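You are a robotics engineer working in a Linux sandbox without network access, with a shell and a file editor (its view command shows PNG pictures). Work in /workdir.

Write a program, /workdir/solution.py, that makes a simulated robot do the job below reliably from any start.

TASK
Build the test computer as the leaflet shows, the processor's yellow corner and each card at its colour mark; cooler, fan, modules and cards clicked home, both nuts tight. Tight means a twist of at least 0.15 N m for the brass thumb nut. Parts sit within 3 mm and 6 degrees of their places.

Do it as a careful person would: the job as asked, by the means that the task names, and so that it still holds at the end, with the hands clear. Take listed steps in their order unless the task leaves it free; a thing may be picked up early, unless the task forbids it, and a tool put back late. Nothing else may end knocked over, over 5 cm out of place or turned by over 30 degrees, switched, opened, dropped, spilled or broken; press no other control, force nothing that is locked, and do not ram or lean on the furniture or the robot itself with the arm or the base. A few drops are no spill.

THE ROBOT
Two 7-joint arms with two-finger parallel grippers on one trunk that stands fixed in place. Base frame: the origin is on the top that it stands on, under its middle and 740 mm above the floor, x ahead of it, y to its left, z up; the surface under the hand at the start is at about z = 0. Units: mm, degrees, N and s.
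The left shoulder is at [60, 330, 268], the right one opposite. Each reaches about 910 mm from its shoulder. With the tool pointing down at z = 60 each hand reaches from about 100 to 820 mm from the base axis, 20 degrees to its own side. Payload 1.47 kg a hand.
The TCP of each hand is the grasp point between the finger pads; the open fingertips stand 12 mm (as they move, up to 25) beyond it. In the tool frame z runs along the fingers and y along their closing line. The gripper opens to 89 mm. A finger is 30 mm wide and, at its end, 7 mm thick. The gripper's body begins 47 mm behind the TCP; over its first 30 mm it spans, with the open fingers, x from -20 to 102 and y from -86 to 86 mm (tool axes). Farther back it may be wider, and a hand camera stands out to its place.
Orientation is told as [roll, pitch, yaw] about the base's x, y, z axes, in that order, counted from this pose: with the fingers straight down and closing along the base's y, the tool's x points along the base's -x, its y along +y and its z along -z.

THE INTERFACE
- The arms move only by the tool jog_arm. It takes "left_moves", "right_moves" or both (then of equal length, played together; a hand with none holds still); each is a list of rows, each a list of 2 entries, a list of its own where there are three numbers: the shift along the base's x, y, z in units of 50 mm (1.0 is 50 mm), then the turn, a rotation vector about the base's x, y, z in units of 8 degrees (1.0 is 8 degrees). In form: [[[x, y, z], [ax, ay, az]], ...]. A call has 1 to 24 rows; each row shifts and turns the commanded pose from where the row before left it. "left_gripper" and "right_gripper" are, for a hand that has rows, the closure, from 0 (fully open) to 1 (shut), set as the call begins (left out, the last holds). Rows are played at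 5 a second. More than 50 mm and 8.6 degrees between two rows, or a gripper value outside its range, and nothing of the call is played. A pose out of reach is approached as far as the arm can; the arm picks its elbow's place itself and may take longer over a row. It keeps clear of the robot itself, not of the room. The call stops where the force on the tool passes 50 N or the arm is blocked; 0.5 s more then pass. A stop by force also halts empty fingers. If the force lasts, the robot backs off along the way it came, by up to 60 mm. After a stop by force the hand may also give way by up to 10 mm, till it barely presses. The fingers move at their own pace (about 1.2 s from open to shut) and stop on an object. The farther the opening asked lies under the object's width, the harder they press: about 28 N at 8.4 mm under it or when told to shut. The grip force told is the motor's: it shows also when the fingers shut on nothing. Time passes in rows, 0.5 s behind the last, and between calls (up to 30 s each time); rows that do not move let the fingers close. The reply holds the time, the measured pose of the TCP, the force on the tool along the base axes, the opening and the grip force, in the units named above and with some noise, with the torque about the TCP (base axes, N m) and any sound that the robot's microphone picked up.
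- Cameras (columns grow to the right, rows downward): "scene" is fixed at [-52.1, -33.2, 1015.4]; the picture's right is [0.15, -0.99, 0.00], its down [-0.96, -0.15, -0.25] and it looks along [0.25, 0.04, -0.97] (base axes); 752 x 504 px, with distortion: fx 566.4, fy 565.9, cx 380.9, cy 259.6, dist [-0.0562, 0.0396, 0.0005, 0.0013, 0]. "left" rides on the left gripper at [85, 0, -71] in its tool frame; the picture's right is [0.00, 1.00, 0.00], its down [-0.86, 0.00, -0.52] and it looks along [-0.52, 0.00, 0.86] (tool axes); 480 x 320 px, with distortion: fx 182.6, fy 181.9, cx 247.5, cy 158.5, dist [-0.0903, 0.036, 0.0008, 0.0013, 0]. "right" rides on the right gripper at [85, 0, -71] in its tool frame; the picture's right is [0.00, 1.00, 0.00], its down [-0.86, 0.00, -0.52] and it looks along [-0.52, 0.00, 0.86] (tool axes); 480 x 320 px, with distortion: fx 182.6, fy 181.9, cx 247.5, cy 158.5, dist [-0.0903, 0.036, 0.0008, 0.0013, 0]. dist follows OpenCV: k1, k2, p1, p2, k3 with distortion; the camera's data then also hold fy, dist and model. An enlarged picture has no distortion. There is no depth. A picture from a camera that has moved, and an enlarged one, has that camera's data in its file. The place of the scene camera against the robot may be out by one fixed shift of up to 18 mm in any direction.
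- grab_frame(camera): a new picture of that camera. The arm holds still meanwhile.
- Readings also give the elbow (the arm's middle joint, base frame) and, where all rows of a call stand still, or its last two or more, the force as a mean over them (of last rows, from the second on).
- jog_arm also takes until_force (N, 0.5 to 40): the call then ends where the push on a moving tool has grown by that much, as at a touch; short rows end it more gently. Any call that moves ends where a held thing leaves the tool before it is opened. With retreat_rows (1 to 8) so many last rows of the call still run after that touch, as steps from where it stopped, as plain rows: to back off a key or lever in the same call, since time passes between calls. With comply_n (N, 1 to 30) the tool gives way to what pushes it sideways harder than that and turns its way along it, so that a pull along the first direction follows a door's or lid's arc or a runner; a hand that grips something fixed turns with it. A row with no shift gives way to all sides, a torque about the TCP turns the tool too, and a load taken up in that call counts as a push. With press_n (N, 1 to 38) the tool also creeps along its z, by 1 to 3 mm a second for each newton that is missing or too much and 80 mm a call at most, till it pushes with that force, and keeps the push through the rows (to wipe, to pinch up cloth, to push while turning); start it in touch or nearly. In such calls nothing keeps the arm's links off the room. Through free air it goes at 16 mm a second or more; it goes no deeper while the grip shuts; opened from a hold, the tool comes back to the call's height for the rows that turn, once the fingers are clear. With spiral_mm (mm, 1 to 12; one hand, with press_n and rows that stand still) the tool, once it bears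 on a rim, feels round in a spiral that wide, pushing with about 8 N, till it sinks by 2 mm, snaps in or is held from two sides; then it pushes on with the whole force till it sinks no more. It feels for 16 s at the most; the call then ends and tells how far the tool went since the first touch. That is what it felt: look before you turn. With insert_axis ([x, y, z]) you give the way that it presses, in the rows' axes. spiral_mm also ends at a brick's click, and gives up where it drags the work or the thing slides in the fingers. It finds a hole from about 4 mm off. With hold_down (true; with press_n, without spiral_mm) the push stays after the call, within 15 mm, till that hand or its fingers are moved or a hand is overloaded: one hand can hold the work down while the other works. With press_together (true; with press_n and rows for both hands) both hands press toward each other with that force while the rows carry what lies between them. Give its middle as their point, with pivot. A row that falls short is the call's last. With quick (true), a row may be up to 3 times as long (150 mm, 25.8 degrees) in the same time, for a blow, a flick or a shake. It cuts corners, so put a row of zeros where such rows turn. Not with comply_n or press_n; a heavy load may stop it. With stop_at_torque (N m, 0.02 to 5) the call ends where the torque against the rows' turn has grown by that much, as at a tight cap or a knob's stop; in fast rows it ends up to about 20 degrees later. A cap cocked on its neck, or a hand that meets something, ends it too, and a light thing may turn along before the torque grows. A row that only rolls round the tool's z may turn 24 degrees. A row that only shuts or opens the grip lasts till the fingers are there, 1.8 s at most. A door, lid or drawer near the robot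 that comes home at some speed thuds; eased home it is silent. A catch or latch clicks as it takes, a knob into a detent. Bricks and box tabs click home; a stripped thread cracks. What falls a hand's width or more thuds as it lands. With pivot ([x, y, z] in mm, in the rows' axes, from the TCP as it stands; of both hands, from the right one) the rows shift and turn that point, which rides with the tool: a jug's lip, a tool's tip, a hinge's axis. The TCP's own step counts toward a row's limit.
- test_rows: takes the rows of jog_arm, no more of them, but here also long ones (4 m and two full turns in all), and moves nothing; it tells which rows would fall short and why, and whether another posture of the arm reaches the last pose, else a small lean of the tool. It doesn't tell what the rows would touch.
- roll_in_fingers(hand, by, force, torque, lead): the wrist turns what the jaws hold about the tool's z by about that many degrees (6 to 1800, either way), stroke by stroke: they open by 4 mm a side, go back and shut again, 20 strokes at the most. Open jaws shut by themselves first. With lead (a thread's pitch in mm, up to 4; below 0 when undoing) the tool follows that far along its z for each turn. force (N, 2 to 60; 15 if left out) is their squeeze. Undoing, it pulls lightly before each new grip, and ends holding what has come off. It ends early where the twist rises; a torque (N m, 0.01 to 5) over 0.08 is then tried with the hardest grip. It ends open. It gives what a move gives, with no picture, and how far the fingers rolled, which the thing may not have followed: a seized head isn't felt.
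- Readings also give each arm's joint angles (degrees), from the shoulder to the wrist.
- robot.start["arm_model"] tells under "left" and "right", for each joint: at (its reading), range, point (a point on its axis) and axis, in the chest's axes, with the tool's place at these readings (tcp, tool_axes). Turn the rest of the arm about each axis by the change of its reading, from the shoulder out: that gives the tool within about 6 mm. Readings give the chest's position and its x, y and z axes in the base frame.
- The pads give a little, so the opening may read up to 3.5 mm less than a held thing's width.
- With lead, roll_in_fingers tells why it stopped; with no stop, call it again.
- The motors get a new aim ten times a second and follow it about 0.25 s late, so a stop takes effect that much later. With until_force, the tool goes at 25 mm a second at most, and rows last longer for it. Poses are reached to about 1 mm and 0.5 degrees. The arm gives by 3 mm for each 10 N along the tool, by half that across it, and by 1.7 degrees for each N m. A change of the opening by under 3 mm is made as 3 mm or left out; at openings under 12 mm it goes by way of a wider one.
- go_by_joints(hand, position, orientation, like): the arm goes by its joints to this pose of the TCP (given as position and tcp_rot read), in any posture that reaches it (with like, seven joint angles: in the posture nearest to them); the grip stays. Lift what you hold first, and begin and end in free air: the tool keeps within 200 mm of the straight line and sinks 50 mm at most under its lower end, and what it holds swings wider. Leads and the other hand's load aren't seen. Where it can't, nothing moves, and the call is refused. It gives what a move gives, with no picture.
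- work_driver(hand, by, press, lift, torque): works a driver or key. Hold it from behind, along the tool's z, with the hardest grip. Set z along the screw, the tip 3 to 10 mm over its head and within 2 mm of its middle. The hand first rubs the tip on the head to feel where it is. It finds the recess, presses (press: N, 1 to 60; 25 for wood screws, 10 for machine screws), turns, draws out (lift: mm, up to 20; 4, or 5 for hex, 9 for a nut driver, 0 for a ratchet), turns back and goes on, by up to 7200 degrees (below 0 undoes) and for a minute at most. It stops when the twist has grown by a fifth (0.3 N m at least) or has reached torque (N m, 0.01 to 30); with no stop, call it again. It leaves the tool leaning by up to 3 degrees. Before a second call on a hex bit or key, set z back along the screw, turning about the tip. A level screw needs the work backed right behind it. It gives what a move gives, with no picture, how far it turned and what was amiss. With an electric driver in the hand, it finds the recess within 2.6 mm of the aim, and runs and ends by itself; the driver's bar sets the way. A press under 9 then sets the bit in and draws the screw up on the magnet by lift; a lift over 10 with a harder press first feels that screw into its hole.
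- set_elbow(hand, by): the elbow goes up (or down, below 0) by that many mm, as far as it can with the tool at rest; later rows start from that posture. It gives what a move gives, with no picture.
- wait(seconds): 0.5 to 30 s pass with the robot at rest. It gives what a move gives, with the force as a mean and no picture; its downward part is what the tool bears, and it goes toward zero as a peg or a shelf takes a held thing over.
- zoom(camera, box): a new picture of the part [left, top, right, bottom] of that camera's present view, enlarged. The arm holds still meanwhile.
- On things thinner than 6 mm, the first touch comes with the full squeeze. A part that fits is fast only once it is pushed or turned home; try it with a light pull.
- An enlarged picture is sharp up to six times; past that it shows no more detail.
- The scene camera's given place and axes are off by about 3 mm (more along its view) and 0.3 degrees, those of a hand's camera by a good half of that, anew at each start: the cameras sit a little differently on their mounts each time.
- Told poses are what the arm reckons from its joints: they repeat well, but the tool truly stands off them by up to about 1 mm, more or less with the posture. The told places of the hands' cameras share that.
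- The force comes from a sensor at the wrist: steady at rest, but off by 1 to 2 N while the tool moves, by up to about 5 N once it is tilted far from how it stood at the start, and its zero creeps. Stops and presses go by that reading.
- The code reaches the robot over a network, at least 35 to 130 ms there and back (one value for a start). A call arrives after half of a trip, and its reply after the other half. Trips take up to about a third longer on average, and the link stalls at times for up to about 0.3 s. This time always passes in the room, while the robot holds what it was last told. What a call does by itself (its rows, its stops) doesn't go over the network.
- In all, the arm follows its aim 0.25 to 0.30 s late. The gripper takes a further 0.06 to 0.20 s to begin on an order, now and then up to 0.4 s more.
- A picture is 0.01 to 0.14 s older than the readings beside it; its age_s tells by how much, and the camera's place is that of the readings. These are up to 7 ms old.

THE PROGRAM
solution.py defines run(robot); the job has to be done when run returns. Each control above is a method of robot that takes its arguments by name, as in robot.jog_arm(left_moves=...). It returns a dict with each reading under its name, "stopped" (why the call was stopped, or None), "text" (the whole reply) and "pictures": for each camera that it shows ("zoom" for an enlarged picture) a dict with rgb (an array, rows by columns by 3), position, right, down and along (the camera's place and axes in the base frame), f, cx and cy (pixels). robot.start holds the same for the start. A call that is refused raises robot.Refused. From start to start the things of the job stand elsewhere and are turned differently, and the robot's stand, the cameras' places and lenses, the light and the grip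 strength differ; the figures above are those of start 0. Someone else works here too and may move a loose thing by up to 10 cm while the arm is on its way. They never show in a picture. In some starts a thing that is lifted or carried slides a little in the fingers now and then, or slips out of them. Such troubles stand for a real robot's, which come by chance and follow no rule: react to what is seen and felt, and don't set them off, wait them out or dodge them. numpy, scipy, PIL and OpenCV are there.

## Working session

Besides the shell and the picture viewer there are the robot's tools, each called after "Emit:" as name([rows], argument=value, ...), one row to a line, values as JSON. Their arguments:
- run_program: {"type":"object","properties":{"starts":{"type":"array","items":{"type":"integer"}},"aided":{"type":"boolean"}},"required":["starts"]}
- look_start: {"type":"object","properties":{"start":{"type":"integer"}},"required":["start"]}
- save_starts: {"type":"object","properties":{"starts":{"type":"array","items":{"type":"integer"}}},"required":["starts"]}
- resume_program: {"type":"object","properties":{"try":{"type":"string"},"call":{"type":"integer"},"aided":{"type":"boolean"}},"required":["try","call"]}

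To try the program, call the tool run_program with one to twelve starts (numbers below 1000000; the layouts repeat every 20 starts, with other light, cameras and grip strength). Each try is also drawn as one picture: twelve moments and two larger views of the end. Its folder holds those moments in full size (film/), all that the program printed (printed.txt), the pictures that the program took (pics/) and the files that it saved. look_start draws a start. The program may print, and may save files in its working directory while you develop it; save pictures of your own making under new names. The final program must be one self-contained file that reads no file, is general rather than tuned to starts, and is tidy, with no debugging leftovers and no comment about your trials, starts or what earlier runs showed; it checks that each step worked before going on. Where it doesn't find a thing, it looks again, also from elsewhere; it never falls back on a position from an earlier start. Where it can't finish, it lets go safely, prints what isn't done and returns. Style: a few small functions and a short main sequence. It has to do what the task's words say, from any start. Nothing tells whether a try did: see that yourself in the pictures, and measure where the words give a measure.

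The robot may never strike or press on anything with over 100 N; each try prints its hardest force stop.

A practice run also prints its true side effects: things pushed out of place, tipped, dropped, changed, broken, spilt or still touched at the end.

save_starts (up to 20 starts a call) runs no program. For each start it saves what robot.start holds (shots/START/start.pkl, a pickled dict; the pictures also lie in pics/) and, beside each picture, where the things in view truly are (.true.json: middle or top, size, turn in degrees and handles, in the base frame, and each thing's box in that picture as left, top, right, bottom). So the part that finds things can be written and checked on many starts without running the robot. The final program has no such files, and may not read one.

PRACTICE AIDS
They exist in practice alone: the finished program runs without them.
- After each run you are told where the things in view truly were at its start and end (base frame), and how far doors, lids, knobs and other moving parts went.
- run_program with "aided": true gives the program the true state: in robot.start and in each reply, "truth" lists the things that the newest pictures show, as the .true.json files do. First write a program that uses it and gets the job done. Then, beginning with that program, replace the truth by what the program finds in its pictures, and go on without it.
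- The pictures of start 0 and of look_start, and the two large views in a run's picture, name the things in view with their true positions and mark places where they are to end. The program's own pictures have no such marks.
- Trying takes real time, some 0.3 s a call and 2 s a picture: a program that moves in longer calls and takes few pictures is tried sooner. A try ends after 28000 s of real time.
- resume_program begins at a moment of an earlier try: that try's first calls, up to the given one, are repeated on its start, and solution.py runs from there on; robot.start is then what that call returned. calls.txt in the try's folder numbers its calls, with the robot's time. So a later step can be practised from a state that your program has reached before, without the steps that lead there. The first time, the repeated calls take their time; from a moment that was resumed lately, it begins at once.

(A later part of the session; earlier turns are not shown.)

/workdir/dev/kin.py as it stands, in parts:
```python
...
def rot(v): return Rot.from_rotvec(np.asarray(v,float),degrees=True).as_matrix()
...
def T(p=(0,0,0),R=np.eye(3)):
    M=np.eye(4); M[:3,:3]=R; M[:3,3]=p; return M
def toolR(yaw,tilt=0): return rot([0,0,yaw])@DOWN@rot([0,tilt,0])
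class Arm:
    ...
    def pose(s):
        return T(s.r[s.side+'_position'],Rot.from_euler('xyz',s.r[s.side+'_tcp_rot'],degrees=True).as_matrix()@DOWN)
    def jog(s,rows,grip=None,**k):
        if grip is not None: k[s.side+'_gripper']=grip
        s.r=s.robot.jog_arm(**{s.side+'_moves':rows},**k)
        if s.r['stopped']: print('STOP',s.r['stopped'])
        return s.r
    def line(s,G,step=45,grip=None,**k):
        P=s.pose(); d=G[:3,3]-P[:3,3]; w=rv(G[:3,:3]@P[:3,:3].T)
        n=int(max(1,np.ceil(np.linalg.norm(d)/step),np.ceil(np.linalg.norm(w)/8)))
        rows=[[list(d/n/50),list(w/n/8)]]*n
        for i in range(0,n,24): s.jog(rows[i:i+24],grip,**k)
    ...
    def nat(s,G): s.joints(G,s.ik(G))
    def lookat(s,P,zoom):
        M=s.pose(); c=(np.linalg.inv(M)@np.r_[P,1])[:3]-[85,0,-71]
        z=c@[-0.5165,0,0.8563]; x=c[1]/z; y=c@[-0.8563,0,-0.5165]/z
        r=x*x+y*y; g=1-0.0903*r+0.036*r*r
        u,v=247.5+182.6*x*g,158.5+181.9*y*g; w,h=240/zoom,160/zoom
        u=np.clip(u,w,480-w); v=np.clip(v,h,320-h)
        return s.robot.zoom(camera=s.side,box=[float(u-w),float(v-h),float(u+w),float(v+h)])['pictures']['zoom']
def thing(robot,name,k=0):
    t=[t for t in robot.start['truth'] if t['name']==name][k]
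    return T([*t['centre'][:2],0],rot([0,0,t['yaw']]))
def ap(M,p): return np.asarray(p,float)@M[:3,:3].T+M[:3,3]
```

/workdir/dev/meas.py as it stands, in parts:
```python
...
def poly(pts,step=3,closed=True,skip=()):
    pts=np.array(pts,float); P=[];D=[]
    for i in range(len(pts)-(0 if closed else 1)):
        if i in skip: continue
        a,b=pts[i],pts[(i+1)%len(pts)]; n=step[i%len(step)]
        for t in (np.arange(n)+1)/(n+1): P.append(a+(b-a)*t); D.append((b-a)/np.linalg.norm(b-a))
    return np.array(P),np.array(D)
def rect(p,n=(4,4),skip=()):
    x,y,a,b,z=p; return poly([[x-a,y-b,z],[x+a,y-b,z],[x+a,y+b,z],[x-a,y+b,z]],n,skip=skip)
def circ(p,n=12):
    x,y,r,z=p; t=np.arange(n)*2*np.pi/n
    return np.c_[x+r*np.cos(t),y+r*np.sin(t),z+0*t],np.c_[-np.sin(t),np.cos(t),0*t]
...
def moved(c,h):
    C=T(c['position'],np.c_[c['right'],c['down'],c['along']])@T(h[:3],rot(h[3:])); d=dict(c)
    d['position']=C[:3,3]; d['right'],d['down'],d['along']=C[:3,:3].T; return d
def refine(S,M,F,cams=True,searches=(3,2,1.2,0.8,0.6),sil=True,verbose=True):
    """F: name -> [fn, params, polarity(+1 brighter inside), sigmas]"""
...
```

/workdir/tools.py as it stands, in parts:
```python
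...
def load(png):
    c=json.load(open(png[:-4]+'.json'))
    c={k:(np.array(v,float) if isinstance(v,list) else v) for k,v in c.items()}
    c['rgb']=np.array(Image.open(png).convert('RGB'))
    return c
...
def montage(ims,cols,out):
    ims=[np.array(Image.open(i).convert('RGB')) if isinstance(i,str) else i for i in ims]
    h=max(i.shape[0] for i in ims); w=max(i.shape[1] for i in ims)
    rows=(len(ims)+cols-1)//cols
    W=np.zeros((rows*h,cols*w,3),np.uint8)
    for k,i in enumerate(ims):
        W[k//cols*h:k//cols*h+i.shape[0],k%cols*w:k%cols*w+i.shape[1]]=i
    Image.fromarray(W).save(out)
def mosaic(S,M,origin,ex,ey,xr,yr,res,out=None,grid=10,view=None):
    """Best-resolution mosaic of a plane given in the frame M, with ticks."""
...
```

View /workdir/v/a.png

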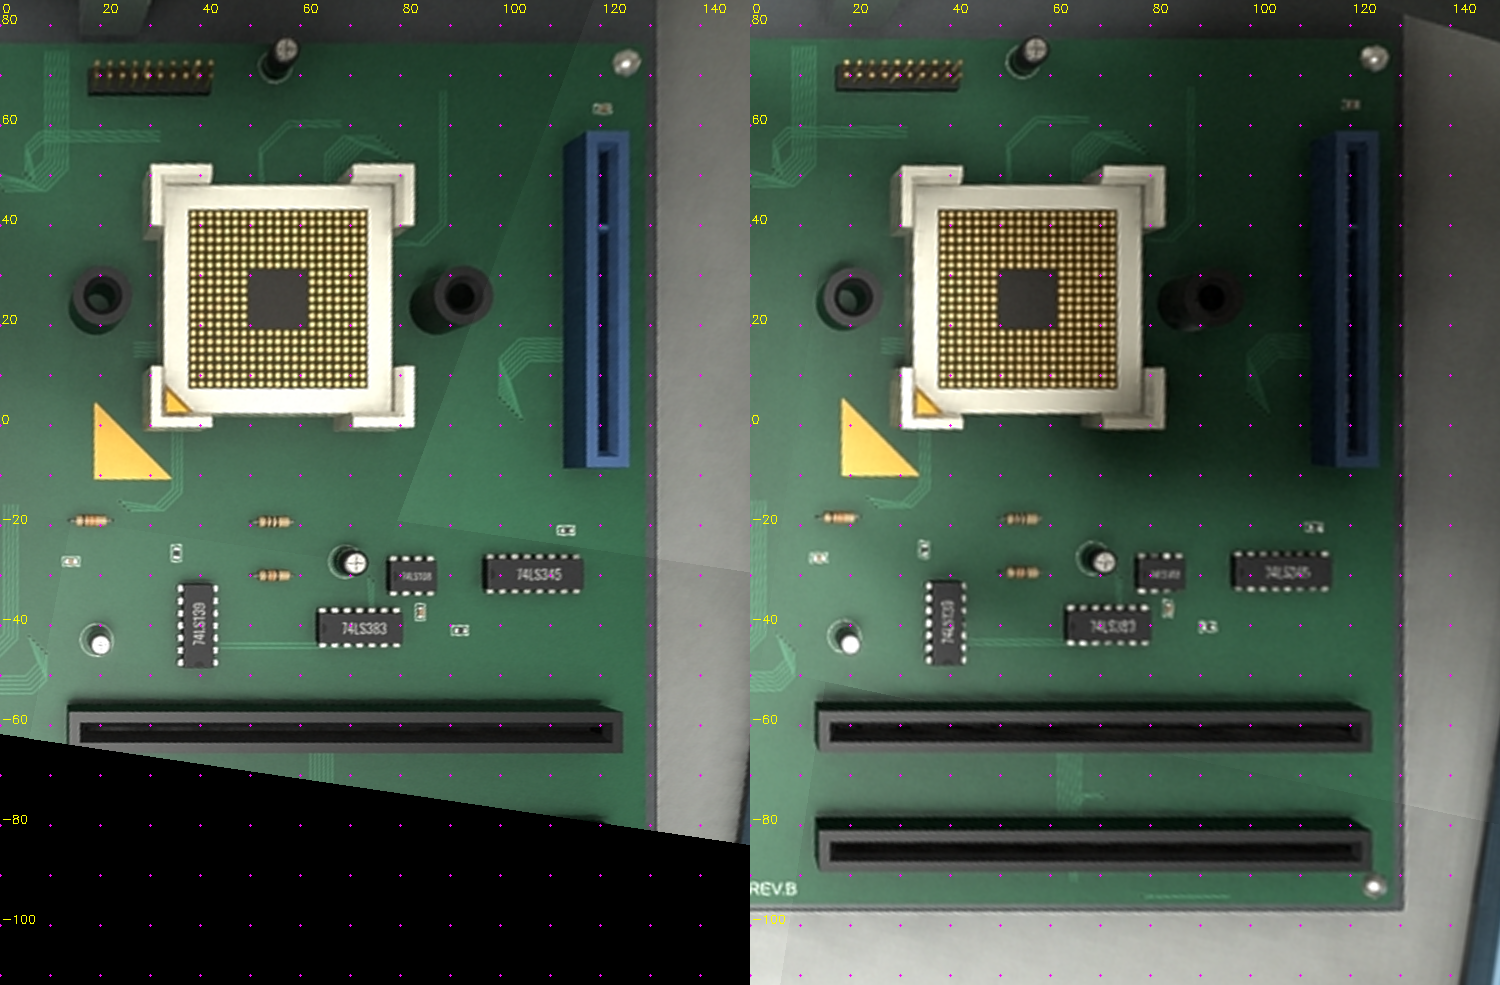

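```bash
cd /workdir; cat > dev/m3.py <<'EOF'
from meas import *
A=pickle.load(open('runs/004_start14/survey.pkl','rb'))+pickle.load(open('runs/005_start14/survey.pkl','rb'))
views=[]
for c in A:
    C=T(c['position'],np.c_[c['right'],c['down'],c['along']])
    for i,v in enumerate(views):
        if np.abs(v-C).max()<0.5: c['v']=i; break
    else: c['v']=len(views); views.append(C)
h0={'right':np.array([0.1,-.64,-1.16,.02,-.07,-.15]),'left':np.array([.88,.65,2.7,.13,0,-.05])}
A=[moved(c,h0[c['side']]) for c in A]
S=[c for c in A if c['tag']=='chassis' and c['f']>300]
C=T([330,65,0],rot([0,0,-81.4]))
def flat(p):
    z=p[0]; g=[rect([p[1]+i*p[2],p[3],p[4],p[5],z]) for i in (-1,0,1)]+[rect([*p[6:10],z])]+[poly([[p[10],p[11],z],[p[10]+p[12],p[11],z],[p[10],p[11]+p[12],z]],(4,))]
    return np.concatenate([a for a,b in g]),np.concatenate([b for a,b in g])
F={'flat':[flat,[14.92,-54.86,40.66,-39.69,11.14,8.12,-45.46,-91.66,22.1,3.61,19.62,-10.6,16.41],1],
'core':[rect,[55.6,25.3,6.1,6.1,24],-1],'pins':[rect,[55.6,25.3,18,18,24],-1]}
S2=refine(S,C,F,searches=(2,1.2,.8,.6))
pickle.dump([{k:v for k,v in c.items() if k!='fl'} for c in S2],open('dev/ch14.pkl','wb'))
pickle.dump([{k:v for k,v in c.items() if k!='fl'} for c in A],open('dev/all14.pkl','wb'))
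for v in sorted({c['v'] for c in S}): print(v,ap(np.linalg.inv(C),[c for c in S if c['v']==v][0]['position']))
EOF
time python3 dev/m3.py
```

```text
flat [ 15.28 -54.74  40.72 -39.9   11.16   8.14 -45.33 -91.93  22.13   3.62  19.84 -10.74  16.44] n 2694 med 0.07
core [55.83 25.25  6.27  6.27 24.03] n 738 med 0.07
pins [55.82 25.25 18.07 18.08 24.07] n 683 med 0.05
[[-0.17  0.24 -0.73 -0.    0.03  0.01]
 [-0.27  0.2  -0.74 -0.01  0.07  0.01]
 [ 0.09  0.13 -0.02 -0.04  0.02  0.01]
 [-0.11  0.25  0.05 -0.07 -0.03 -0.01]
 [-0.08 -0.05  0.15  0.01 -0.01 -0.02]
 [ 0.01 -0.11 -0.09  0.04 -0.    0.01]
 [ 0.09  0.03  0.07 -0.02  0.02  0.01]
 [-0.05  0.17 -0.06 -0.05 -0.01 -0.  ]
 [ 0.04 -0.2   0.    0.06  0.01  0.01]
 [ 0.02 -0.22 -0.11  0.07  0.   -0.01]
 [-0.3  -0.29  0.01  0.06 -0.08 -0.03]
 [ 0.1  -0.15 -0.21  0.07  0.03  0.03]
 [ 0.15  0.18  0.12 -0.06  0.04 -0.  ]
 [ 0.05  0.26  0.07 -0.06  0.01 -0.01]]
0 [-14.87 -94.99 270.66]
1 [ 95.98   1.67 270.66]
2 [ 14.61  95.24 271.36]
3 [-95.57  15.06 270.76]
12 [ -2.72 -16.02 241.36]
13 [ 46.32   0.99 331.26]
14 [ -9.68 -61.28 300.38]
15 [-15.2    3.42 250.63]
20 [ -3.34 -12.19 240.62]
21 [ 42.06  -0.29 330.92]
22 [ -9.34 -62.94 299.88]
23 [-13.37   2.71 249.59]
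real	0m11.133s
user	0m12.823s
sys	0m0.597s
```

```bash
cd /workdir; cat > dev/m4.py <<'EOF'
from meas import *
S=pickle.load(open('dev/ch14.pkl','rb'))
C=T([330,65,0],rot([0,0,-81.4]))
ry=lambda p:rect(p,(2,8)); rx=lambda p:rect(p,(8,2))
F={'pci0':[ry,[-95.4,15.4,4.7,43.5,30],0],'pci1':[ry,[-54.7,15.4,4.7,43.5,30],0],'pci2':[ry,[-14,15.4,4.7,43.5,30],0],
'isa0':[ry,[-75,15.4,4.7,43.5,30],0],
'dimm0':[rx,[69.8,-61.3,55,4.2,23],0],'dimm1':[rx,[69.8,-85.3,55,4.2,23],0],
'dimm0in':[rx,[69.8,-61.3,53,1.9,23],-1],
'vrm':[ry,[121.8,25.2,4.2,33.6,25],0],'vrmin':[ry,[121.8,25.2,1.9,31.4,25],-1],
'post0':[circ,[19.8,25.25,3.2,29],-1],'post1':[circ,[91.8,25.25,3.2,29],-1],
'sock':[lambda p:rect(p,(1,1)),[55.8,25.25,23,23,24],1],
'chip':[rect,[-93,-68,13,13,18],-1],
'board':[lambda p:rect(p,(8,8)),[0,-10,140,90,15],0],
'plate':[lambda p:rect(p,(8,8)),[0,0,142,105,6],-1],
}
refine(S,C,F,cams=False,searches=(2,1.2,.8,.6))
a=mosaic(S,C,[0,0,100],[1,0,0],[0,1,0],(-150,50),(70,115),0.14,view=[3,2])
b=mosaic(S,C,[0,0,100],[1,0,0],[0,1,0],(-150,50),(70,115),0.14,view=[0])
c=mosaic(S,C,[0,84,0],[1,0,0],[0,0,1],(-150,50),(80,125),0.14,view=[0])
montage([a,b,c],1,'v/a.png')
EOF
time python3 dev/m4.py
```

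```text
pci0 [-95.43  15.22   4.65  44.11  29.07] n 628 med 0.08
pci1 [-54.72  15.25   4.66  44.09  29.08] n 871 med 0.08
pci2 [-14.    15.24   4.66  44.09  29.11] n 1001 med 0.06
isa0 [-75.08  15.22   4.59  44.04  29.04] n 788 med 0.07
dimm0 [ 70.96 -60.83  54.69   3.1   23.07] n 497 med 0.07
dimm1 [ 70.96 -84.91  54.69   3.08  23.01] n 350 med 0.09
dimm0in [ 69.85 -61.89  53.58   2.    23.28] n 516 med 0.10
vrm [121.92  25.25   4.3   33.72  24.27] n 401 med 0.12
vrmin [122.01  25.24   2.03  31.56  24.24] n 395 med 0.14
post0 [20.26 25.23  3.74 28.15] n 496 med 0.08
post1 [91.35 25.26  3.72 28.38] n 324 med 0.12
sock [55.81 25.22 22.88 22.89 23.98] n 171 med 0.06
chip [-92.59 -68.77  13.5   12.23  15.96] n 244 med 0.13
board [ -0.34  -9.8  138.07  90.28  14.68] n 524 med 0.16
plate [ -0.2    0.13 142.1  105.08   7.83] n 603 med 0.13
real	0m10.798s
user	0m14.628s
sys	0m0.435s
```

View /workdir/v/a.png

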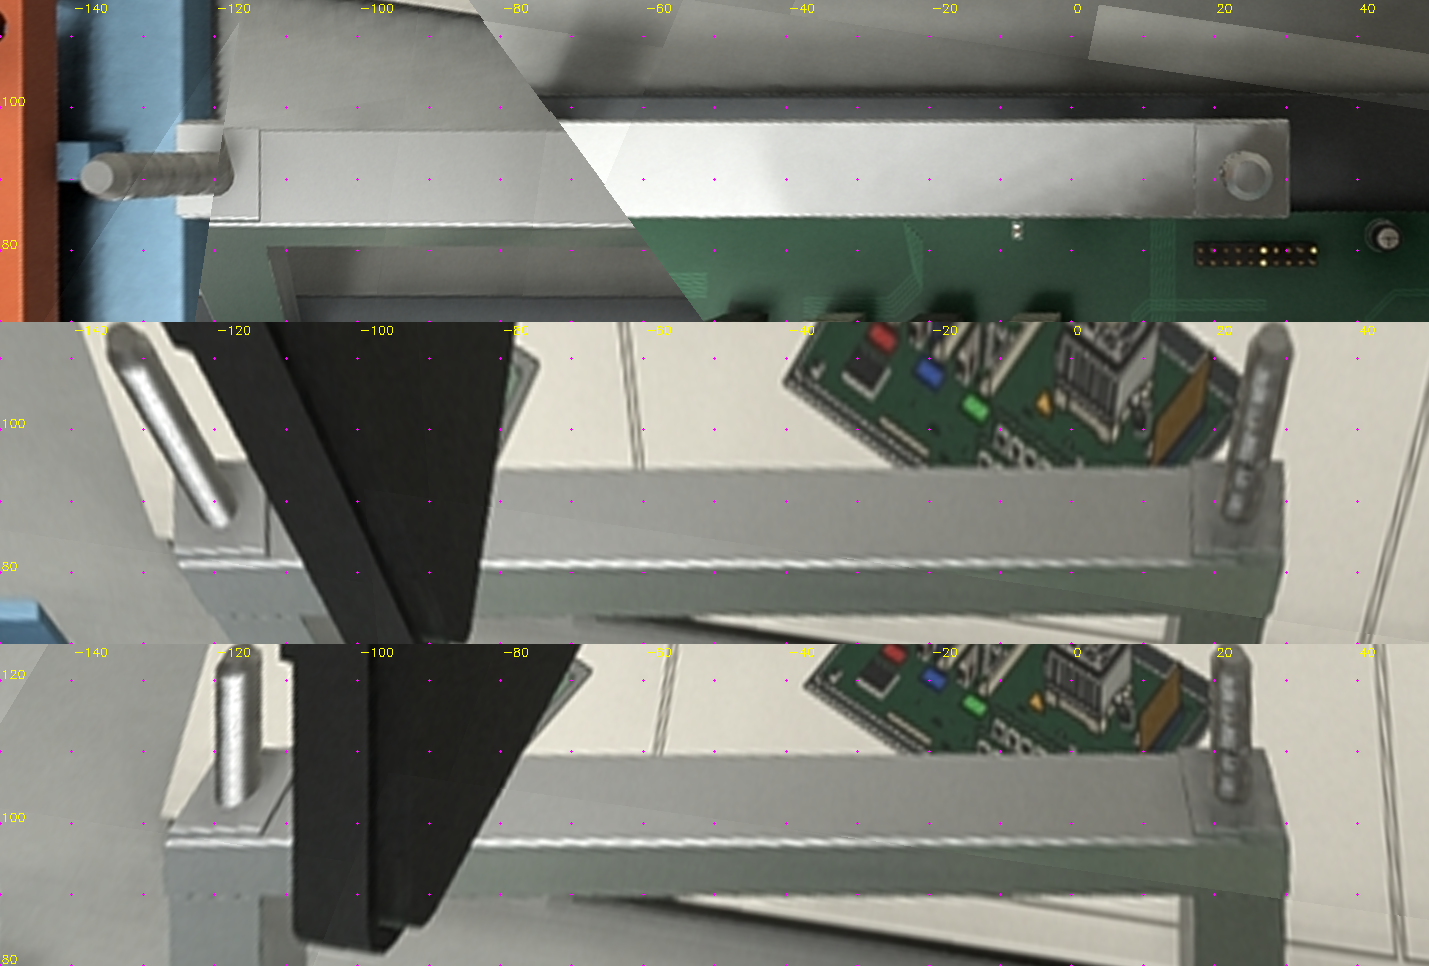

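```bash
cd /workdir; cat > dev/m5.py <<'EOF'
from meas import *
S=pickle.load(open('dev/ch14.pkl','rb'))
C=T([330,65,0],rot([0,0,-81.4]))
ry=lambda p:rect(p,(2,8)); rx=lambda p:rect(p,(8,3))
F={'dimm0':[rx,[69.85,-61.9,55.8,4.2,23],0],'dimm1':[rx,[69.85,-85.9,55.8,4.2,23],0],'dimm1in':[rx,[69.85,-85.9,53.6,2,23],-1],
'pciin':[ry,[-54.7,15.25,2.2,41.7,29],-1],
'rail':[rx,[-48.5,91.4,79.5,6.9,97],0],
'stud0':[circ,[-120.8,91.3,2.,118],0],'stud1':[circ,[23.8,91.3,2,118],0],
'chip':[rect,[-93,-68.8,13,13,18],-1],
}
refine(S,C,F,cams=False,searches=(.8,.6,.5))
A=pickle.load(open('dev/all14.pkl','rb'))
h={'right':np.array([-0.17,0.24,-0.73,0,.03,.01]),'left':np.array([-.27,.2,-.74,-.01,.07,.01])}
A=[moved(c,h[c['side']]) for c in A]; pickle.dump(A,open('dev/all14b.pkl','wb'))
S=[c for c in A if c['tag']=='chip' and c['f']>300]
H=T([285,-205,0],rot([0,0,-90]))
for v in sorted({c['v'] for c in S}): print(v,ap(np.linalg.inv(H),[c for c in S if c['v']==v][0]['position']))
mosaic(S,H,[0,0,25],[1,0,0],[0,1,0],(-105,125),(-115,115),0.2,'v/a.png',view=[16])
EOF
time python3 dev/m5.py
```

```text
dimm0 [ 69.89 -61.87  55.73   4.16  23.13] n 491 med 0.08
dimm1 [ 69.95 -86.03  55.79   4.18  22.89] n 346 med 0.10
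dimm1in [ 69.83 -85.94  53.59   1.97  23.32] n 384 med 0.11
pciin [-54.8   15.21   1.97  41.49  29.27] n 874 med 0.23
rail [-48.67  91.35  79.42   6.88  96.69] n 348 med 0.38
stud0 [-120.55   90.74    1.99  118.25] n 74 med 0.26
stud1 [ 23.73  90.9    1.96 118.38] n 159 med 0.24
chip [-92.49 -69.92  13.48  13.42  16.25] n 323 med 0.15
4 [-33.49 -90.37 221.21]
5 [ 94.89  17.   221.11]
6 [ -0.47  96.42 221.71]
7 [-97.12   0.03 221.71]
16 [ -6.29 -15.16 181.31]
17 [ 45.48   8.6  271.92]
18 [ 54.66 -17.82 290.08]
19 [-15.21   1.44 201.8 ]
real	0m3.554s
user	0m4.443s
sys	0m0.548s
```

View /workdir/v/a.png

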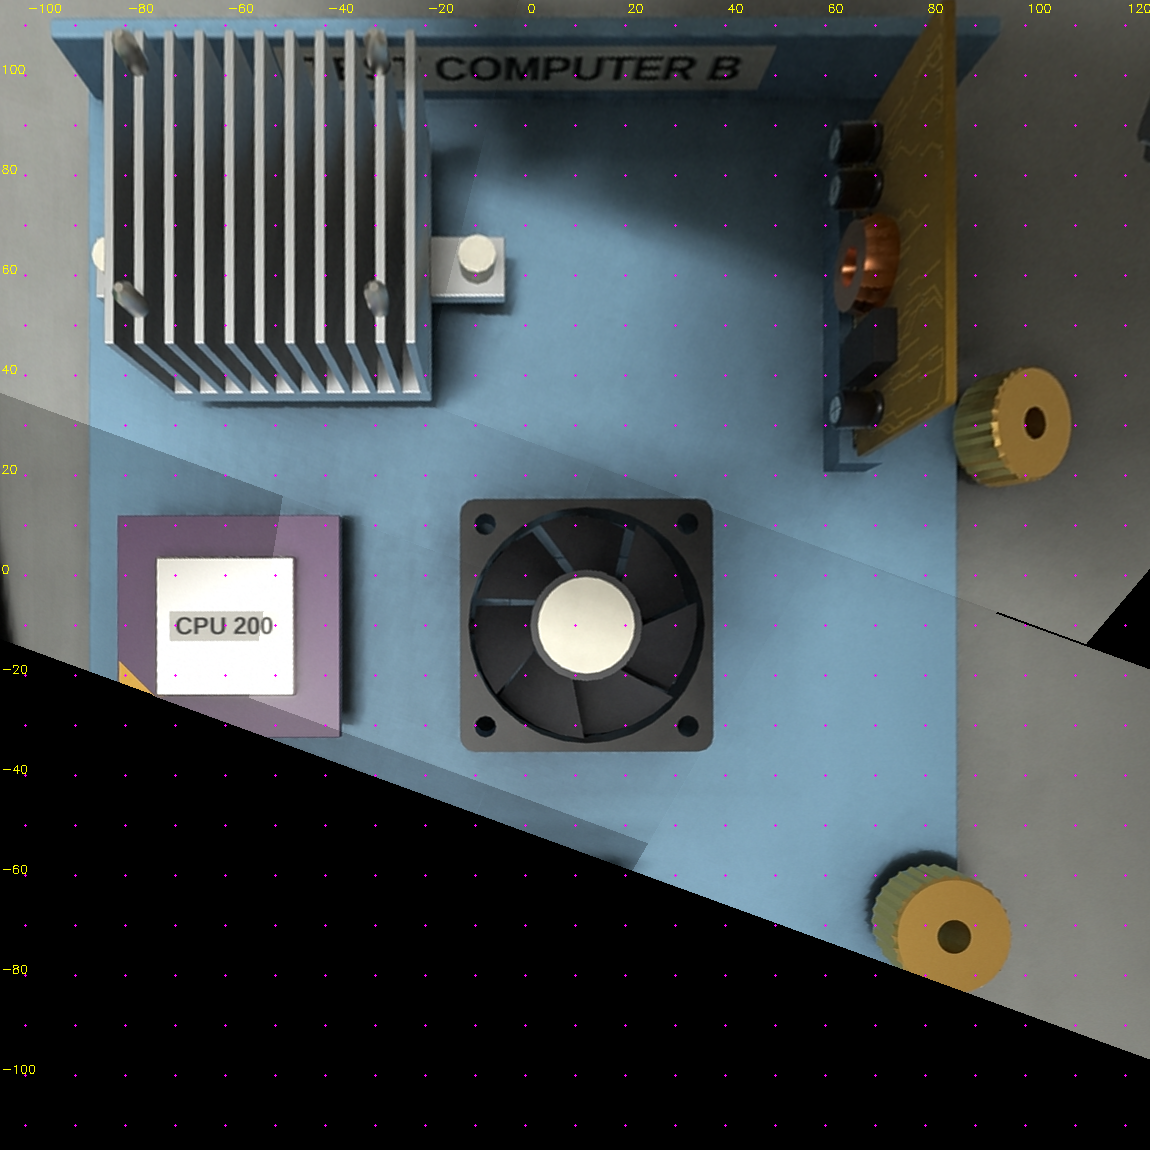

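```bash
cd /workdir; cat > dev/m6.py <<'EOF'
from meas import *
A=pickle.load(open('dev/all14b.pkl','rb'))
S=[c for c in A if c['tag']=='chip' and c['f']>300]
H=T([285,-205,0],rot([0,0,-90]))
def cat(g): return np.concatenate([a for a,b in g]),np.concatenate([b for a,b in g])
F={'hub':[circ,[12.2,-10,9.7,26],1],'holes':[lambda p:cat([circ([p[0]+i*p[2],p[1]+j*p[2],p[3],p[4]],8) for i in (-1,1) for j in (-1,1)]),[12.2,-10,20.1,2,26],-1],
'fan^':[rect,[12.2,-10,25,25,26],-1],
'lid':[rect,[-60,-10,13.6,13.6,25],1],'cpu^':[rect,[-60,-10,22.5,22.5,23],0],
'nuthole':[circ,[85.6,-72.2,3.3,25],-1]}
S2=refine(S,H,F,cams=True,searches=(1.5,1,.6,.5),verbose=False)
for k in F: print(k,F[k][1])
def fins(p):
    x,y,pitch,a,b,z=p
    return cat([rect([x+i*pitch,y,a,b,z],(0,3)) for i in range(-5,6)])
def ends(p):
    x,y,pitch,b,z=p
    return cat([rect([x+i*pitch,y,.6,b,z],(1,0)) for i in range(-5,6)])
F={'fins':[fins,[-45,62,5,.7,26,51],1],'ends':[ends,[-45,62,5,26,51],1],'head0':[circ,[-9.6,62,3.7,27],1],'head1':[circ,[-80.4,62,3.7,27],1],
'holder^':[lambda p:rect(p,(8,8),skip=(2,)),[0,0,95,110,10],0]}
refine(S2,H,F,cams=False,searches=(1.5,1,.6,.5))
pickle.dump([{k:v for k,v in c.items() if k!='fl'} for c in S2],open('dev/chip14.pkl','wb'))
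a=mosaic(S2,H,[67,0,0],[0,1,0],[0,0,1],(15,105),(0,62),0.15,view=[7])
b=mosaic(S2,H,[0,-65,0],[1,0,0],[0,0,1],(-100,35),(0,50),0.225,view=[6])
c=mosaic(S2,H,[0,36,0],[1,0,0],[0,0,1],(-92,-2),(0,62),0.15,view=[4])
d=mosaic(S2,H,[0,0,43],[1,0,0],[0,1,0],(-100,35),(-110,-50),0.225,view=[4])
montage([a,c,b,d],2,'v/a.png')
EOF
time python3 dev/m6.py
```

```text
hub [12.   -9.86  9.54 25.94]
holes [12.01 -9.86 20.    1.93 26.4 ]
fan^ [12.02 -9.86 25.01 25.   26.32]
lid [-60.02  -9.93  13.65  13.63  24.52]
cpu^ [-59.9   -9.8   22.46  22.29  22.75]
nuthole [ 84.97 -71.82   3.22  25.56]
fins [-45.04  62.     5.     0.78  26.    51.14] n 1095 med 0.09
ends [-45.    62.1    5.    25.98  51.07] n 324 med 0.20
head0 [-9.5  62.08  3.51 29.38] n 249 med 0.11
head1 [-80.53  62.12   3.53  29.24] n 105 med 0.15
holder^ [  0.18   0.18  94.68 109.82   9.85] n 276 med 0.26
real	0m8.412s
user	0m11.687s
sys	0m0.323s
```

View /workdir/v/a.png

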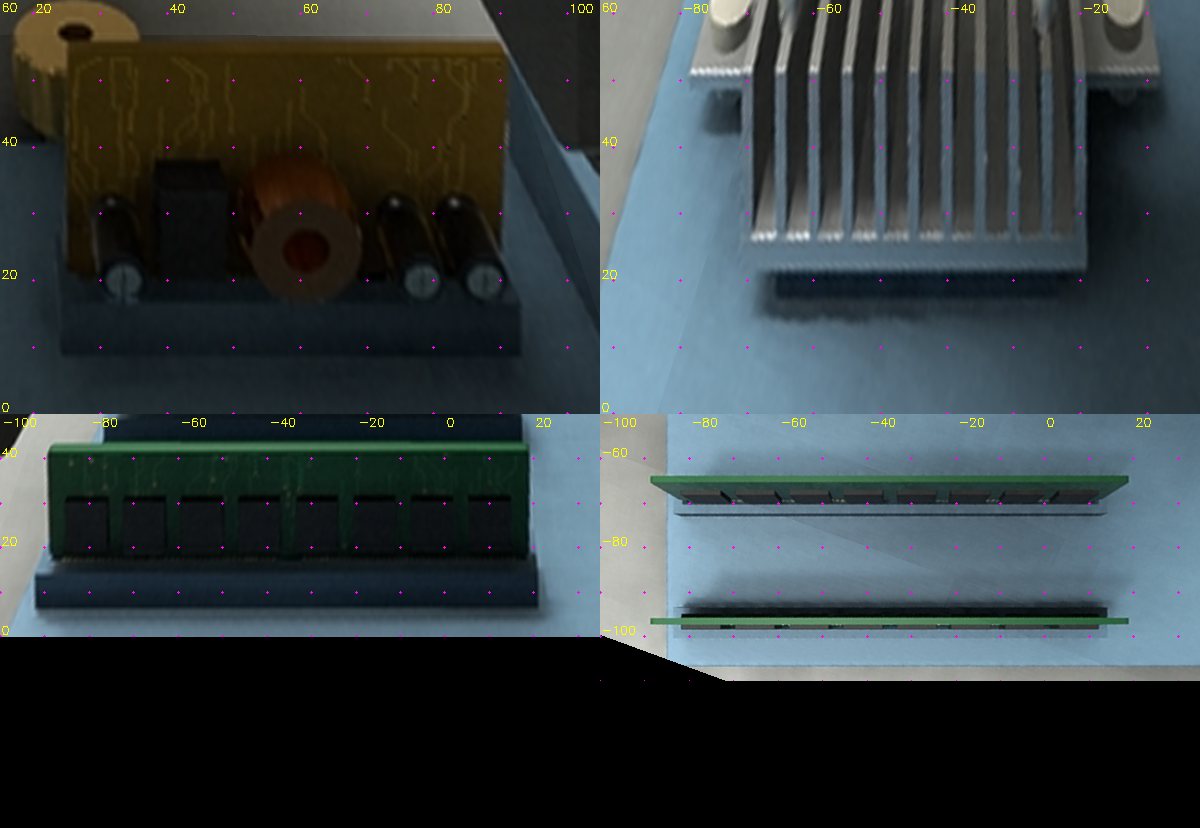

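```bash
cd /workdir; cat > dev/m7.py <<'EOF'
from meas import *
A=pickle.load(open('dev/all14b.pkl','rb'))
S=[c for c in A if c['tag']=='card' and c['f']>300]
K=T([335,360,0],rot([0,0,-81]))
for v in sorted({c['v'] for c in S}): print(v,ap(np.linalg.inv(K),[c for c in S if c['v']==v][0]['position']))
for s in range(20):
    t={t['name']:t for t in json.load(open(f'shots/{s}/pics/000_scene.true.json'))['things']}
    if 'card holder' not in t: continue
    M=np.linalg.inv(T([*t['card holder']['centre'][:2],0],rot([0,0,t['card holder']['yaw']])))
    if s%3==0: print([(ap(M,t[n]['centre']).round().tolist(),t[n]['yaw']-t['card holder']['yaw'],t[n]['tilt']) for n in ('video card','sound card','modem card','clamp bar')])
a=mosaic(S,K,[24,0,0],[0,1,0],[0,0,1],(-85,85),(0,110),0.22,view=[25])
b=mosaic(S,K,[-66,0,0],[0,1,0],[0,0,1],(-85,85),(0,110),0.22,view=[8])
c=mosaic(S,K,[0,0,27],[0,1,0],[-1,0,0],(-105,105),(-100,0),0.27,view=[9,10,11,27])
d=mosaic(S,K,[0,0,85],[0,1,0],[-1,0,0],(-85,85),(-35,75),0.22,view=[24,26])
montage([a,b,c,d],2,'v/a.png')
EOF
time python3 dev/m7.py
```

```text
8 [-93.2   15.38 261.96]
9 [ 53.76 -75.65 261.36]
10 [ 92.36   0.85 261.66]
11 [ -1.69  93.5  261.37]
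24 [-112.62   18.65  211.26]
25 [-170.84   27.48  168.43]
26 [-33.96   0.32 271.96]
27 [121.33 -19.34 210.77]
[([-66.0, -2.0, 52.0], 0.0, 4), ([-22.0, -2.0, 52.0], 0.0, 4), ([23.0, -2.0, 52.0], 0.0, 4), ([70.0, -2.0, 23.0], 90.0, 0)]
[([-67.0, -3.0, 52.0], 0.0, 4), ([-22.0, -2.0, 52.0], 0.0, 4), ([24.0, -2.0, 52.0], 0.0, 4), ([70.0, -2.0, 23.0], 90.0, 0)]
[([-67.0, -4.0, 52.0], 0.0, 4), ([-22.0, -3.0, 52.0], 0.0, 4), ([23.0, -2.0, 52.0], 0.0, 4), ([70.0, -3.0, 23.0], 90.0, 0)]
[([-67.0, -2.0, 52.0], 0.0, 4), ([-21.0, -2.0, 52.0], 0.0, 4), ([23.0, -3.0, 52.0], 0.0, 4), ([70.0, -4.0, 23.0], 90.0, 0)]
[([-67.0, -3.0, 52.0], 0.0, 4), ([-22.0, -3.0, 52.0], 0.0, 4), ([23.0, -3.0, 52.0], 0.0, 4), ([70.0, -4.0, 23.0], 90.0, 0)]
[([-67.0, -3.0, 52.0], 0.0, 4), ([-21.0, -3.0, 52.0], 0.0, 4), ([24.0, -3.0, 52.0], 0.0, 4), ([70.0, -2.0, 23.0], 90.0, 0)]
[([-66.0, -3.0, 52.0], 0.0, 4), ([-22.0, -3.0, 52.0], 0.0, 4), ([23.0, -2.0, 52.0], 0.0, 4), ([70.0, -3.0, 23.0], 90.0, 0)]
real	0m2.400s
user	0m2.322s
sys	0m0.355s
```

View /workdir/v/a.png

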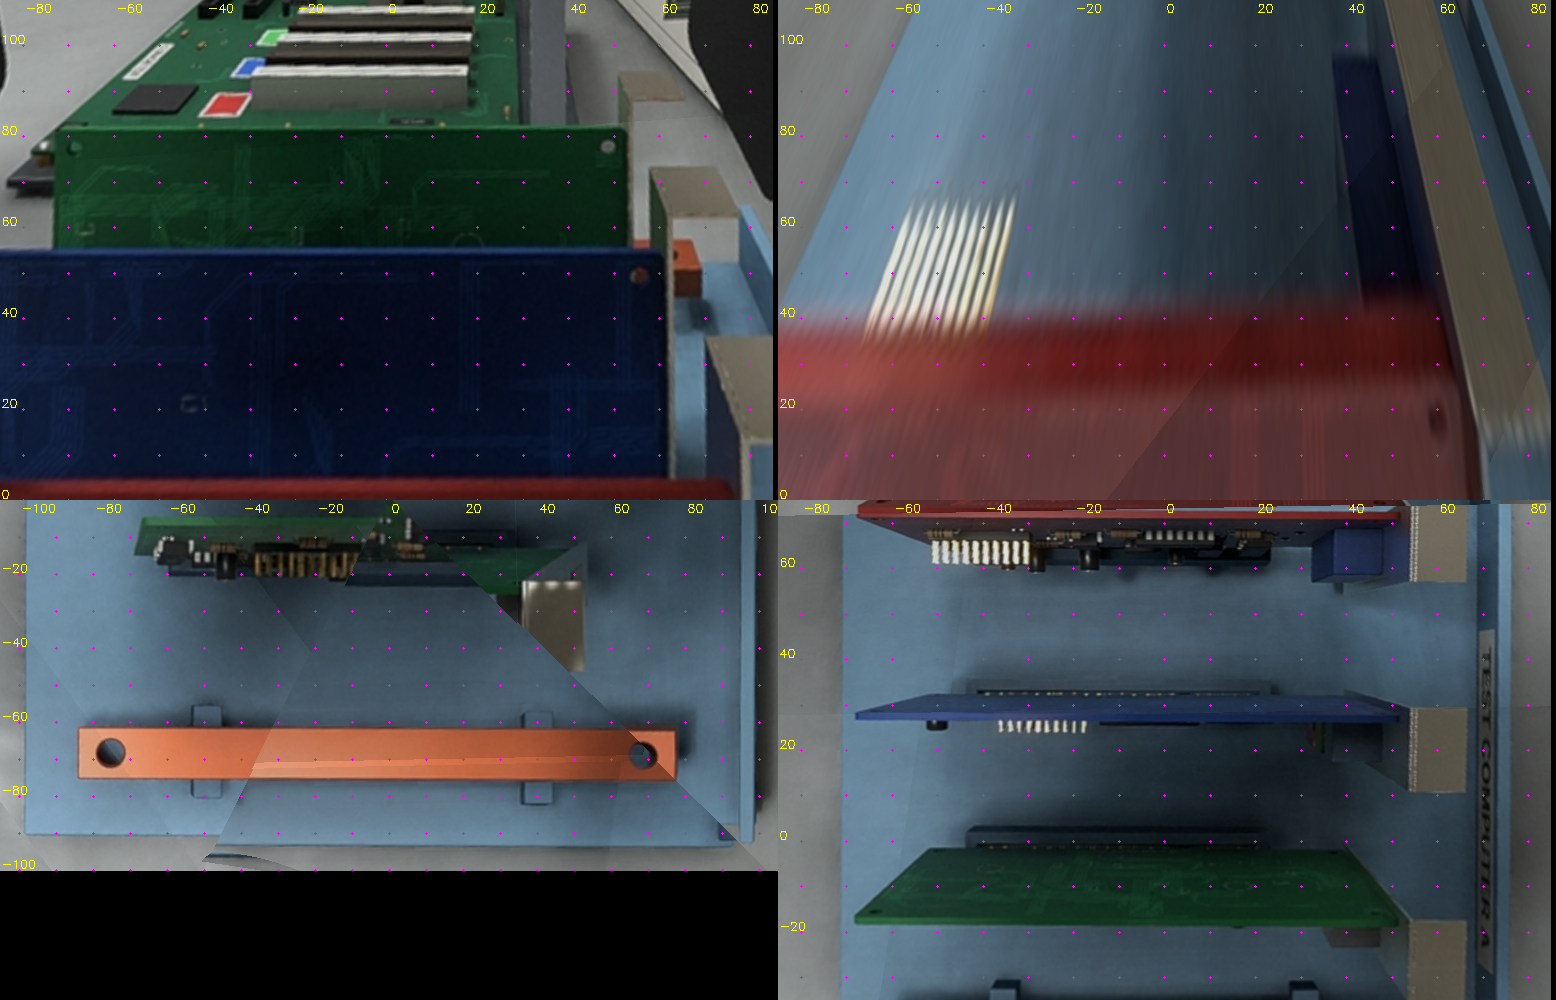

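```bash
cd /workdir; cat > dev/m8.py <<'EOF'
from meas import *
A=pickle.load(open('dev/all14b.pkl','rb'))
S=[c for c in A if c['tag']=='card' and c['f']>300]
K=T([335,360,0],rot([0,0,-81]))
ry=lambda p:rect(p,(2,8))
F={'bar^':[ry,[70,-3,7,81,27],0],'h0':[circ,[70,-75,3.7,27],-1],'h1':[circ,[70,69,3.7,27],-1],'holder^':[lambda p:rect(p,(8,8),skip=(2,)),[0,0,95,100,10],0]}
for i,x in enumerate((-72,-27,18)):
    F['tab%d'%i]=[rect,[x+7.5,58,9,6,90.5],0]; F['top%d'%i]=[lambda p:rect(p,(1,8)),[x,-8.5,.8,60,84],0,[2,2,.1,2,2]]
refine(S,K,F,cams=False,searches=(1.5,1,.6,.5))
S=pickle.load(open('dev/chip14.pkl','rb')); H=T([285,-205,0],rot([0,0,-90]))
F={'m0':[lambda p:rect(p,(8,1)),[-35,-64.5,54,.7,43],1],'m1':[lambda p:rect(p,(8,1)),[-35,-96.5,54,.7,43],1],'reg':[lambda p:rect(p,(1,8)),[67.5,58,.8,33,54],0,[2,2,.1,2,2]],
'nut':[circ,[85,-71.8,11.2,25],0]}
refine(S,H,F,cams=False,searches=(1.5,1,.6,.5))
EOF
python3 dev/m8.py
cp dev/kin.py solution.py; cat >> solution.py <<'EOF'
import pickle
def run(robot):
    R=Arm(robot,'right'); L=Arm(robot,'left')
    H=thing(robot,'chip holder'); K=thing(robot,'card holder')
    out=[]
    def sync(A): A.r=robot.wait(seconds=0.5)
    def shoot(A,tag,P,z):
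        sync(A); R.r=L.r=A.r
        c=A.lookat(P,z); c['tools']={B.side:B.pose() for B in (L,R)}; c['tag']=tag; c['side']=A.side; c['gap']={B.side:A.r[B.side+'_finger_gap'] for B in (L,R)}; out.append(c)
    def exact(A,G,grip=None):
        A.line(G,grip=grip); A.line(G)
    def still(A,grip): A.jog([[[0,0,0],[0,0,0]]]*8,grip)
    VL=T([330,110,190],toolR(180+90,-45)); VR=T([330,-90,190],toolR(90,-45))
    L.nat(T([330,200,250],toolR(-90))); L.line(T([330,110,220],toolR(-90,-45)))
    for tag,p,yaw,gap,z in (('mem',[-35,-64.5,56],-90,12,1.5),('reg',[67.5,58,64],0,12,2),('cooler',[-45,62,55],-90,70,2),('cpu',[-60,-10,42.5],-90,60,2.5),('fan',[12,-10,39],-90,65,2.5),('nut',[85,-72,39],-90,40,3)):
        sync(R); G=T(ap(H,p),toolR(yaw)); U=G.copy(); U[2,3]=150
        R.nat(U); still(R,1-gap/89); exact(R,G); shoot(R,tag+'0',ap(G,[0,0,20]),2); still(R,1); print(tag,R.r['right_finger_gap'],R.r['right_contact_force'],R.r['right_position'],G[:3,3])
        R.line(U); V=T([330,-70,200],toolR(0)); R.nat(V); shoot(L,tag,ap(V,[0,0,25]),z*1.5); shoot(R,tag+'own',ap(V,[0,0,25]),z)
        if tag=='mem': shoot(L,'hand',ap(V,[20,0,-30]),1.2)
        V=T([330,-70,200],toolR(-90)); R.line(V); shoot(L,tag,ap(V,[0,0,25]),z*1.5)
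        if tag in('mem','cooler'): shoot(L,'hand',ap(V,[0,0,-30]),1.5)
        R.nat(U); G1=G.copy(); G1[2,3]+=12; exact(R,G1); R.line(G,step=2,until_force=3); still(R,1-gap/89); R.line(U)
    sync(L); L.line(T([330,250,250],toolR(-90)))
    sync(R); R.nat(T([330,-200,250],toolR(90))); R.line(T([330,-90,220],toolR(90,-45)))
    tag='card'; sync(L); G=T(ap(K,[18,-8,95]),toolR(189)); U=G.copy(); U[2,3]=200
    L.nat(U); still(L,0.85); exact(L,G); still(L,1); print(tag,L.r['left_finger_gap'],L.r['left_contact_force'])
    L.line(U); V=T([330,110,220],toolR(180)); L.line(V); shoot(R,tag,ap(V,[0,0,45]),1.8); shoot(L,tag+'own',ap(V,[0,0,25]),1.3)
    V=T([330,110,220],toolR(0)); L.nat(V); shoot(R,tag,ap(V,[0,0,45]),1.8)
    pickle.dump(out,open('parts.pkl','wb'))
EOF
```

```text
bar^ [65.94 -3.27  9.44 80.61 28.13] n 171 med 0.31
h0 [ 68.16 -75.16   3.79  27.97] n 144 med 0.29
h1 [68.86 68.48  3.7  27.92] n 154 med 0.26
holder^ [-1.39  0.34 94.34 99.66 11.12] n 285 med 0.38
tab0 [-65.6   58.23   9.15   6.03  91.27] n 241 med 0.42
top0 [-72.17  -7.9    0.81  59.83  84.74] n 363 med 0.39
tab1 [-20.82  58.07   8.98   6.04  91.27] n 358 med 0.38
top1 [-27.32  -8.26   0.88  59.82  84.73] n 527 med 0.32
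tab2 [24.45 57.82  9.06  6.02 91.22] n 324 med 0.41
top2 [17.73 -8.33  0.86 59.83 84.73] n 527 med 0.31
m0 [-35.41 -64.51  53.59   0.76  43.34] n 184 med 0.07
m1 [-34.97 -96.48  53.1    0.78  43.42] n 121 med 0.05
reg [67.65 57.95  0.85 32.78 54.4 ] n 208 med 0.14
nut [ 84.98 -71.9   11.28  25.36] n 156 med 0.18
```

Emit:
run_program(starts=[14], aided=true)

```text
start 14: the program ran to its end; ended at 233 s after 167 calls; force stops 3, the hardest at 518 N; side effects: pc modem is still touched; pressed on wallx- with the arm or base; picture: runs/006_start14/film.png
truly, at the start (base frame, mm): test computer chassis middle [330.0, 65.0, 59.0], turned -81.0 degrees; processor middle [275.0, -145.0, 22.0], turned -90.0 degrees; clamp bar middle [342.0, 291.0, 23.0], turned 9.0 degrees; processor cooler middle [347.0, -160.0, 35.0], turned -90.0 degrees; cooler fan middle [275.0, -217.0, 20.0], turned -90.0 degrees; regulator module middle [343.0, -270.0, 33.0], turned -90.0 degrees; memory module middle [220.0, -170.0, 28.0], turned -90.0 degrees; memory module middle [188.0, -170.0, 28.0], turned -90.0 degrees; video card middle [322.0, 426.0, 52.0], turned -81.0 degrees; sound card middle [329.0, 382.0, 52.0], turned -81.0 degrees; modem card middle [336.0, 337.0, 52.0], turned -81.0 degrees; brass thumb nut middle [318.0, -309.0, 9.0], turned -171.0 degrees; brass thumb nut middle [213.0, -290.0, 18.0], turned -18.0 degrees; chip holder middle [285.0, -205.0, 14.0], turned -90.0 degrees; computer leaflet middle [580.0, 70.0, 133.0], turned -90.0 degrees; card holder middle [335.0, 360.0, 14.0], turned -81.0 degrees
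truly, at the end (base frame, mm): test computer chassis middle [330.0, 65.0, 59.0], turned -81.0 degrees; processor middle [275.0, -145.0, 22.0], turned -90.0 degrees; clamp bar middle [342.0, 290.0, 23.0], turned 9.0 degrees; processor cooler middle [347.0, -160.0, 35.0], turned -90.0 degrees; cooler fan middle [275.0, -217.0, 20.0], turned -90.0 degrees; regulator module middle [343.0, -243.0, 14.0], turned 90.0 degrees; memory module middle [221.0, -170.0, 27.0], turned -90.0 degrees; memory module middle [186.0, -170.0, 27.0], turned -90.0 degrees; video card middle [321.0, 425.0, 52.0], turned -81.0 degrees; sound card middle [328.0, 381.0, 52.0], turned -81.0 degrees; modem card middle [324.0, 116.0, 178.0], turned 90.0 degrees; brass thumb nut middle [318.0, -309.0, 9.0], turned -169.0 degrees; brass thumb nut middle [213.0, -290.0, 18.0], turned -17.0 degrees; chip holder middle [285.0, -204.0, 14.0], turned -90.0 degrees; computer leaflet middle [580.0, 70.0, 133.0], turned -90.0 degrees; card holder middle [334.0, 360.0, 14.0], turned -81.0 degrees
he commanded pose now lies on the row's line, as far along as the tool got
reg 1.6 [0.4, -5.5, 0.3] [343.4, -273.3, 64.0] [ 343.  -272.5   64. ]
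STOP stopped in row 5 (right hand): the force on the tool changed by as much as was asked; the commanded pose now lies on the row's line, as far along as the tool got
cooler 52.0 [-0.7, -0.3, 2.5] [346.3, -159.8, 55.4] [ 347. -160.   55.]
STOP stopped in row 7 (right hand): the force on the tool changed by as much as was asked; the commanded pose now lies on the row's line, as far along as the tool got
cpu 44.9 [0.4, 0.0, 0.2] [275.5, -144.5, 42.8] [ 275.  -145.    42.5]
STOP stopped in row 6 (right hand): the force on the tool changed by as much as was asked; the commanded pose now lies on the row's line, as far along as the tool got
fan 49.9 [0.2, -0.2, -0.1] [275.0, -217.2, 38.9] [ 275. -217.   39.]
STOP stopped in row 2 (right hand): the arm was blocked (forearm on something outside); the commanded pose is now the measured one
STOP stopped in row 1 (right hand): the arm was blocked (forearm on something outside); the commanded pose is now the measured one
nut 0.0 [-0.1, -0.3, -0.2] [212.5, -310.0, 124.7] [ 213. -290.   39.]
STOP stopped in row 1 (right hand): the arm was blocked (forearm on something outside); the commanded pose is now the measured one
STOP stopped in row 2 (right hand): the arm was blocked (forearm on something outside); the commanded pose is now the measured one
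STOP stopped in row 1 (right hand): the force on the tool passed its limit at 518 N (the readings are from after the stop) (hand on the robot's body); the commanded pose is now the measured one
STOP stopped in row 1 (right hand): the arm was blocked (hand on the robot's body); the commanded pose is now the measured one
STOP stopped in row 1 (right hand): the force on the tool changed by as much as was asked (hand on the robot's body); the commanded pose now lies on the row's line, as far along as the tool got
STOP stopped in row 1 (right hand): the force on the tool passed its limit at 324 N (the readings are from after the stop) (hand on the robot's body); the commanded pose is now the measured one
STOP stopped in row 1 (right hand): the force on the tool passed its limit at 62 N (the readings are from after the stop) (hand on the robot's body); the commanded pose is now the measured one
STOP stopped (right hand): the arm was blocked (forearm on something outside); the commanded pose is now the measured one
card 1.9 [0.3, 2.9, 0.3]
```

```bash
cd /workdir; head -c 700 runs/006_start14/printed.txt; ls runs/006_start14/film; python3 -c "
from tools import *
S=pickle.load(open('runs/006_start14/parts.pkl','rb'))
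print([c['tag'] for c in S])
f=sorted(glob.glob('runs/006_start14/film/*'))
montage(f[7:11],2,'v/a.png')
montage([c['rgb'] for c in S if c['tag'] in('mem','hand','reg','cooler','cpu','fan','card')][:12],3,'v/b.png')
"
```

```text
mem 1.6 [-4.0, 0.3, 3.4] [220.5, -169.2, 56.3] [ 220.5 -170.    56. ]
STOP stopped in row 5 (right hand): the force on the tool changed by as much as was asked; the commanded pose now lies on the row's line, as far along as the tool got
reg 1.6 [0.4, -5.5, 0.3] [343.4, -273.3, 64.0] [ 343.  -272.5   64. ]
STOP stopped in row 5 (right hand): the force on the tool changed by as much as was asked; the commanded pose now lies on the row's line, as far along as the tool got
cooler 52.0 [-0.7, -0.3, 2.5] [346.3, -159.8, 55.4] [ 347. -160.   55.]
STOP stopped in row 7 (right hand): the force on the tool changed by as much as was asked; the commanded pose now lies on the row's line, as far along as 00_0s.png
01_16s.png
02_32s.png
03_50s.png
04_67s.png
05_86s.png
06_97s.png
07_116s.png
08_142s.png
09_168s.png
10_200s.png
11_233s.png
['mem0', 'mem', 'memown', 'hand', 'mem', 'hand', 'reg0', 'reg', 'regown', 'reg', 'cooler0', 'cooler', 'coolerown', 'cooler', 'hand', 'cpu0', 'cpu', 'cpuown', 'cpu', 'fan0', 'fan', 'fanown', 'fan', 'nut0', 'nut', 'nutown', 'nut', 'card', 'cardown', 'card']
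```

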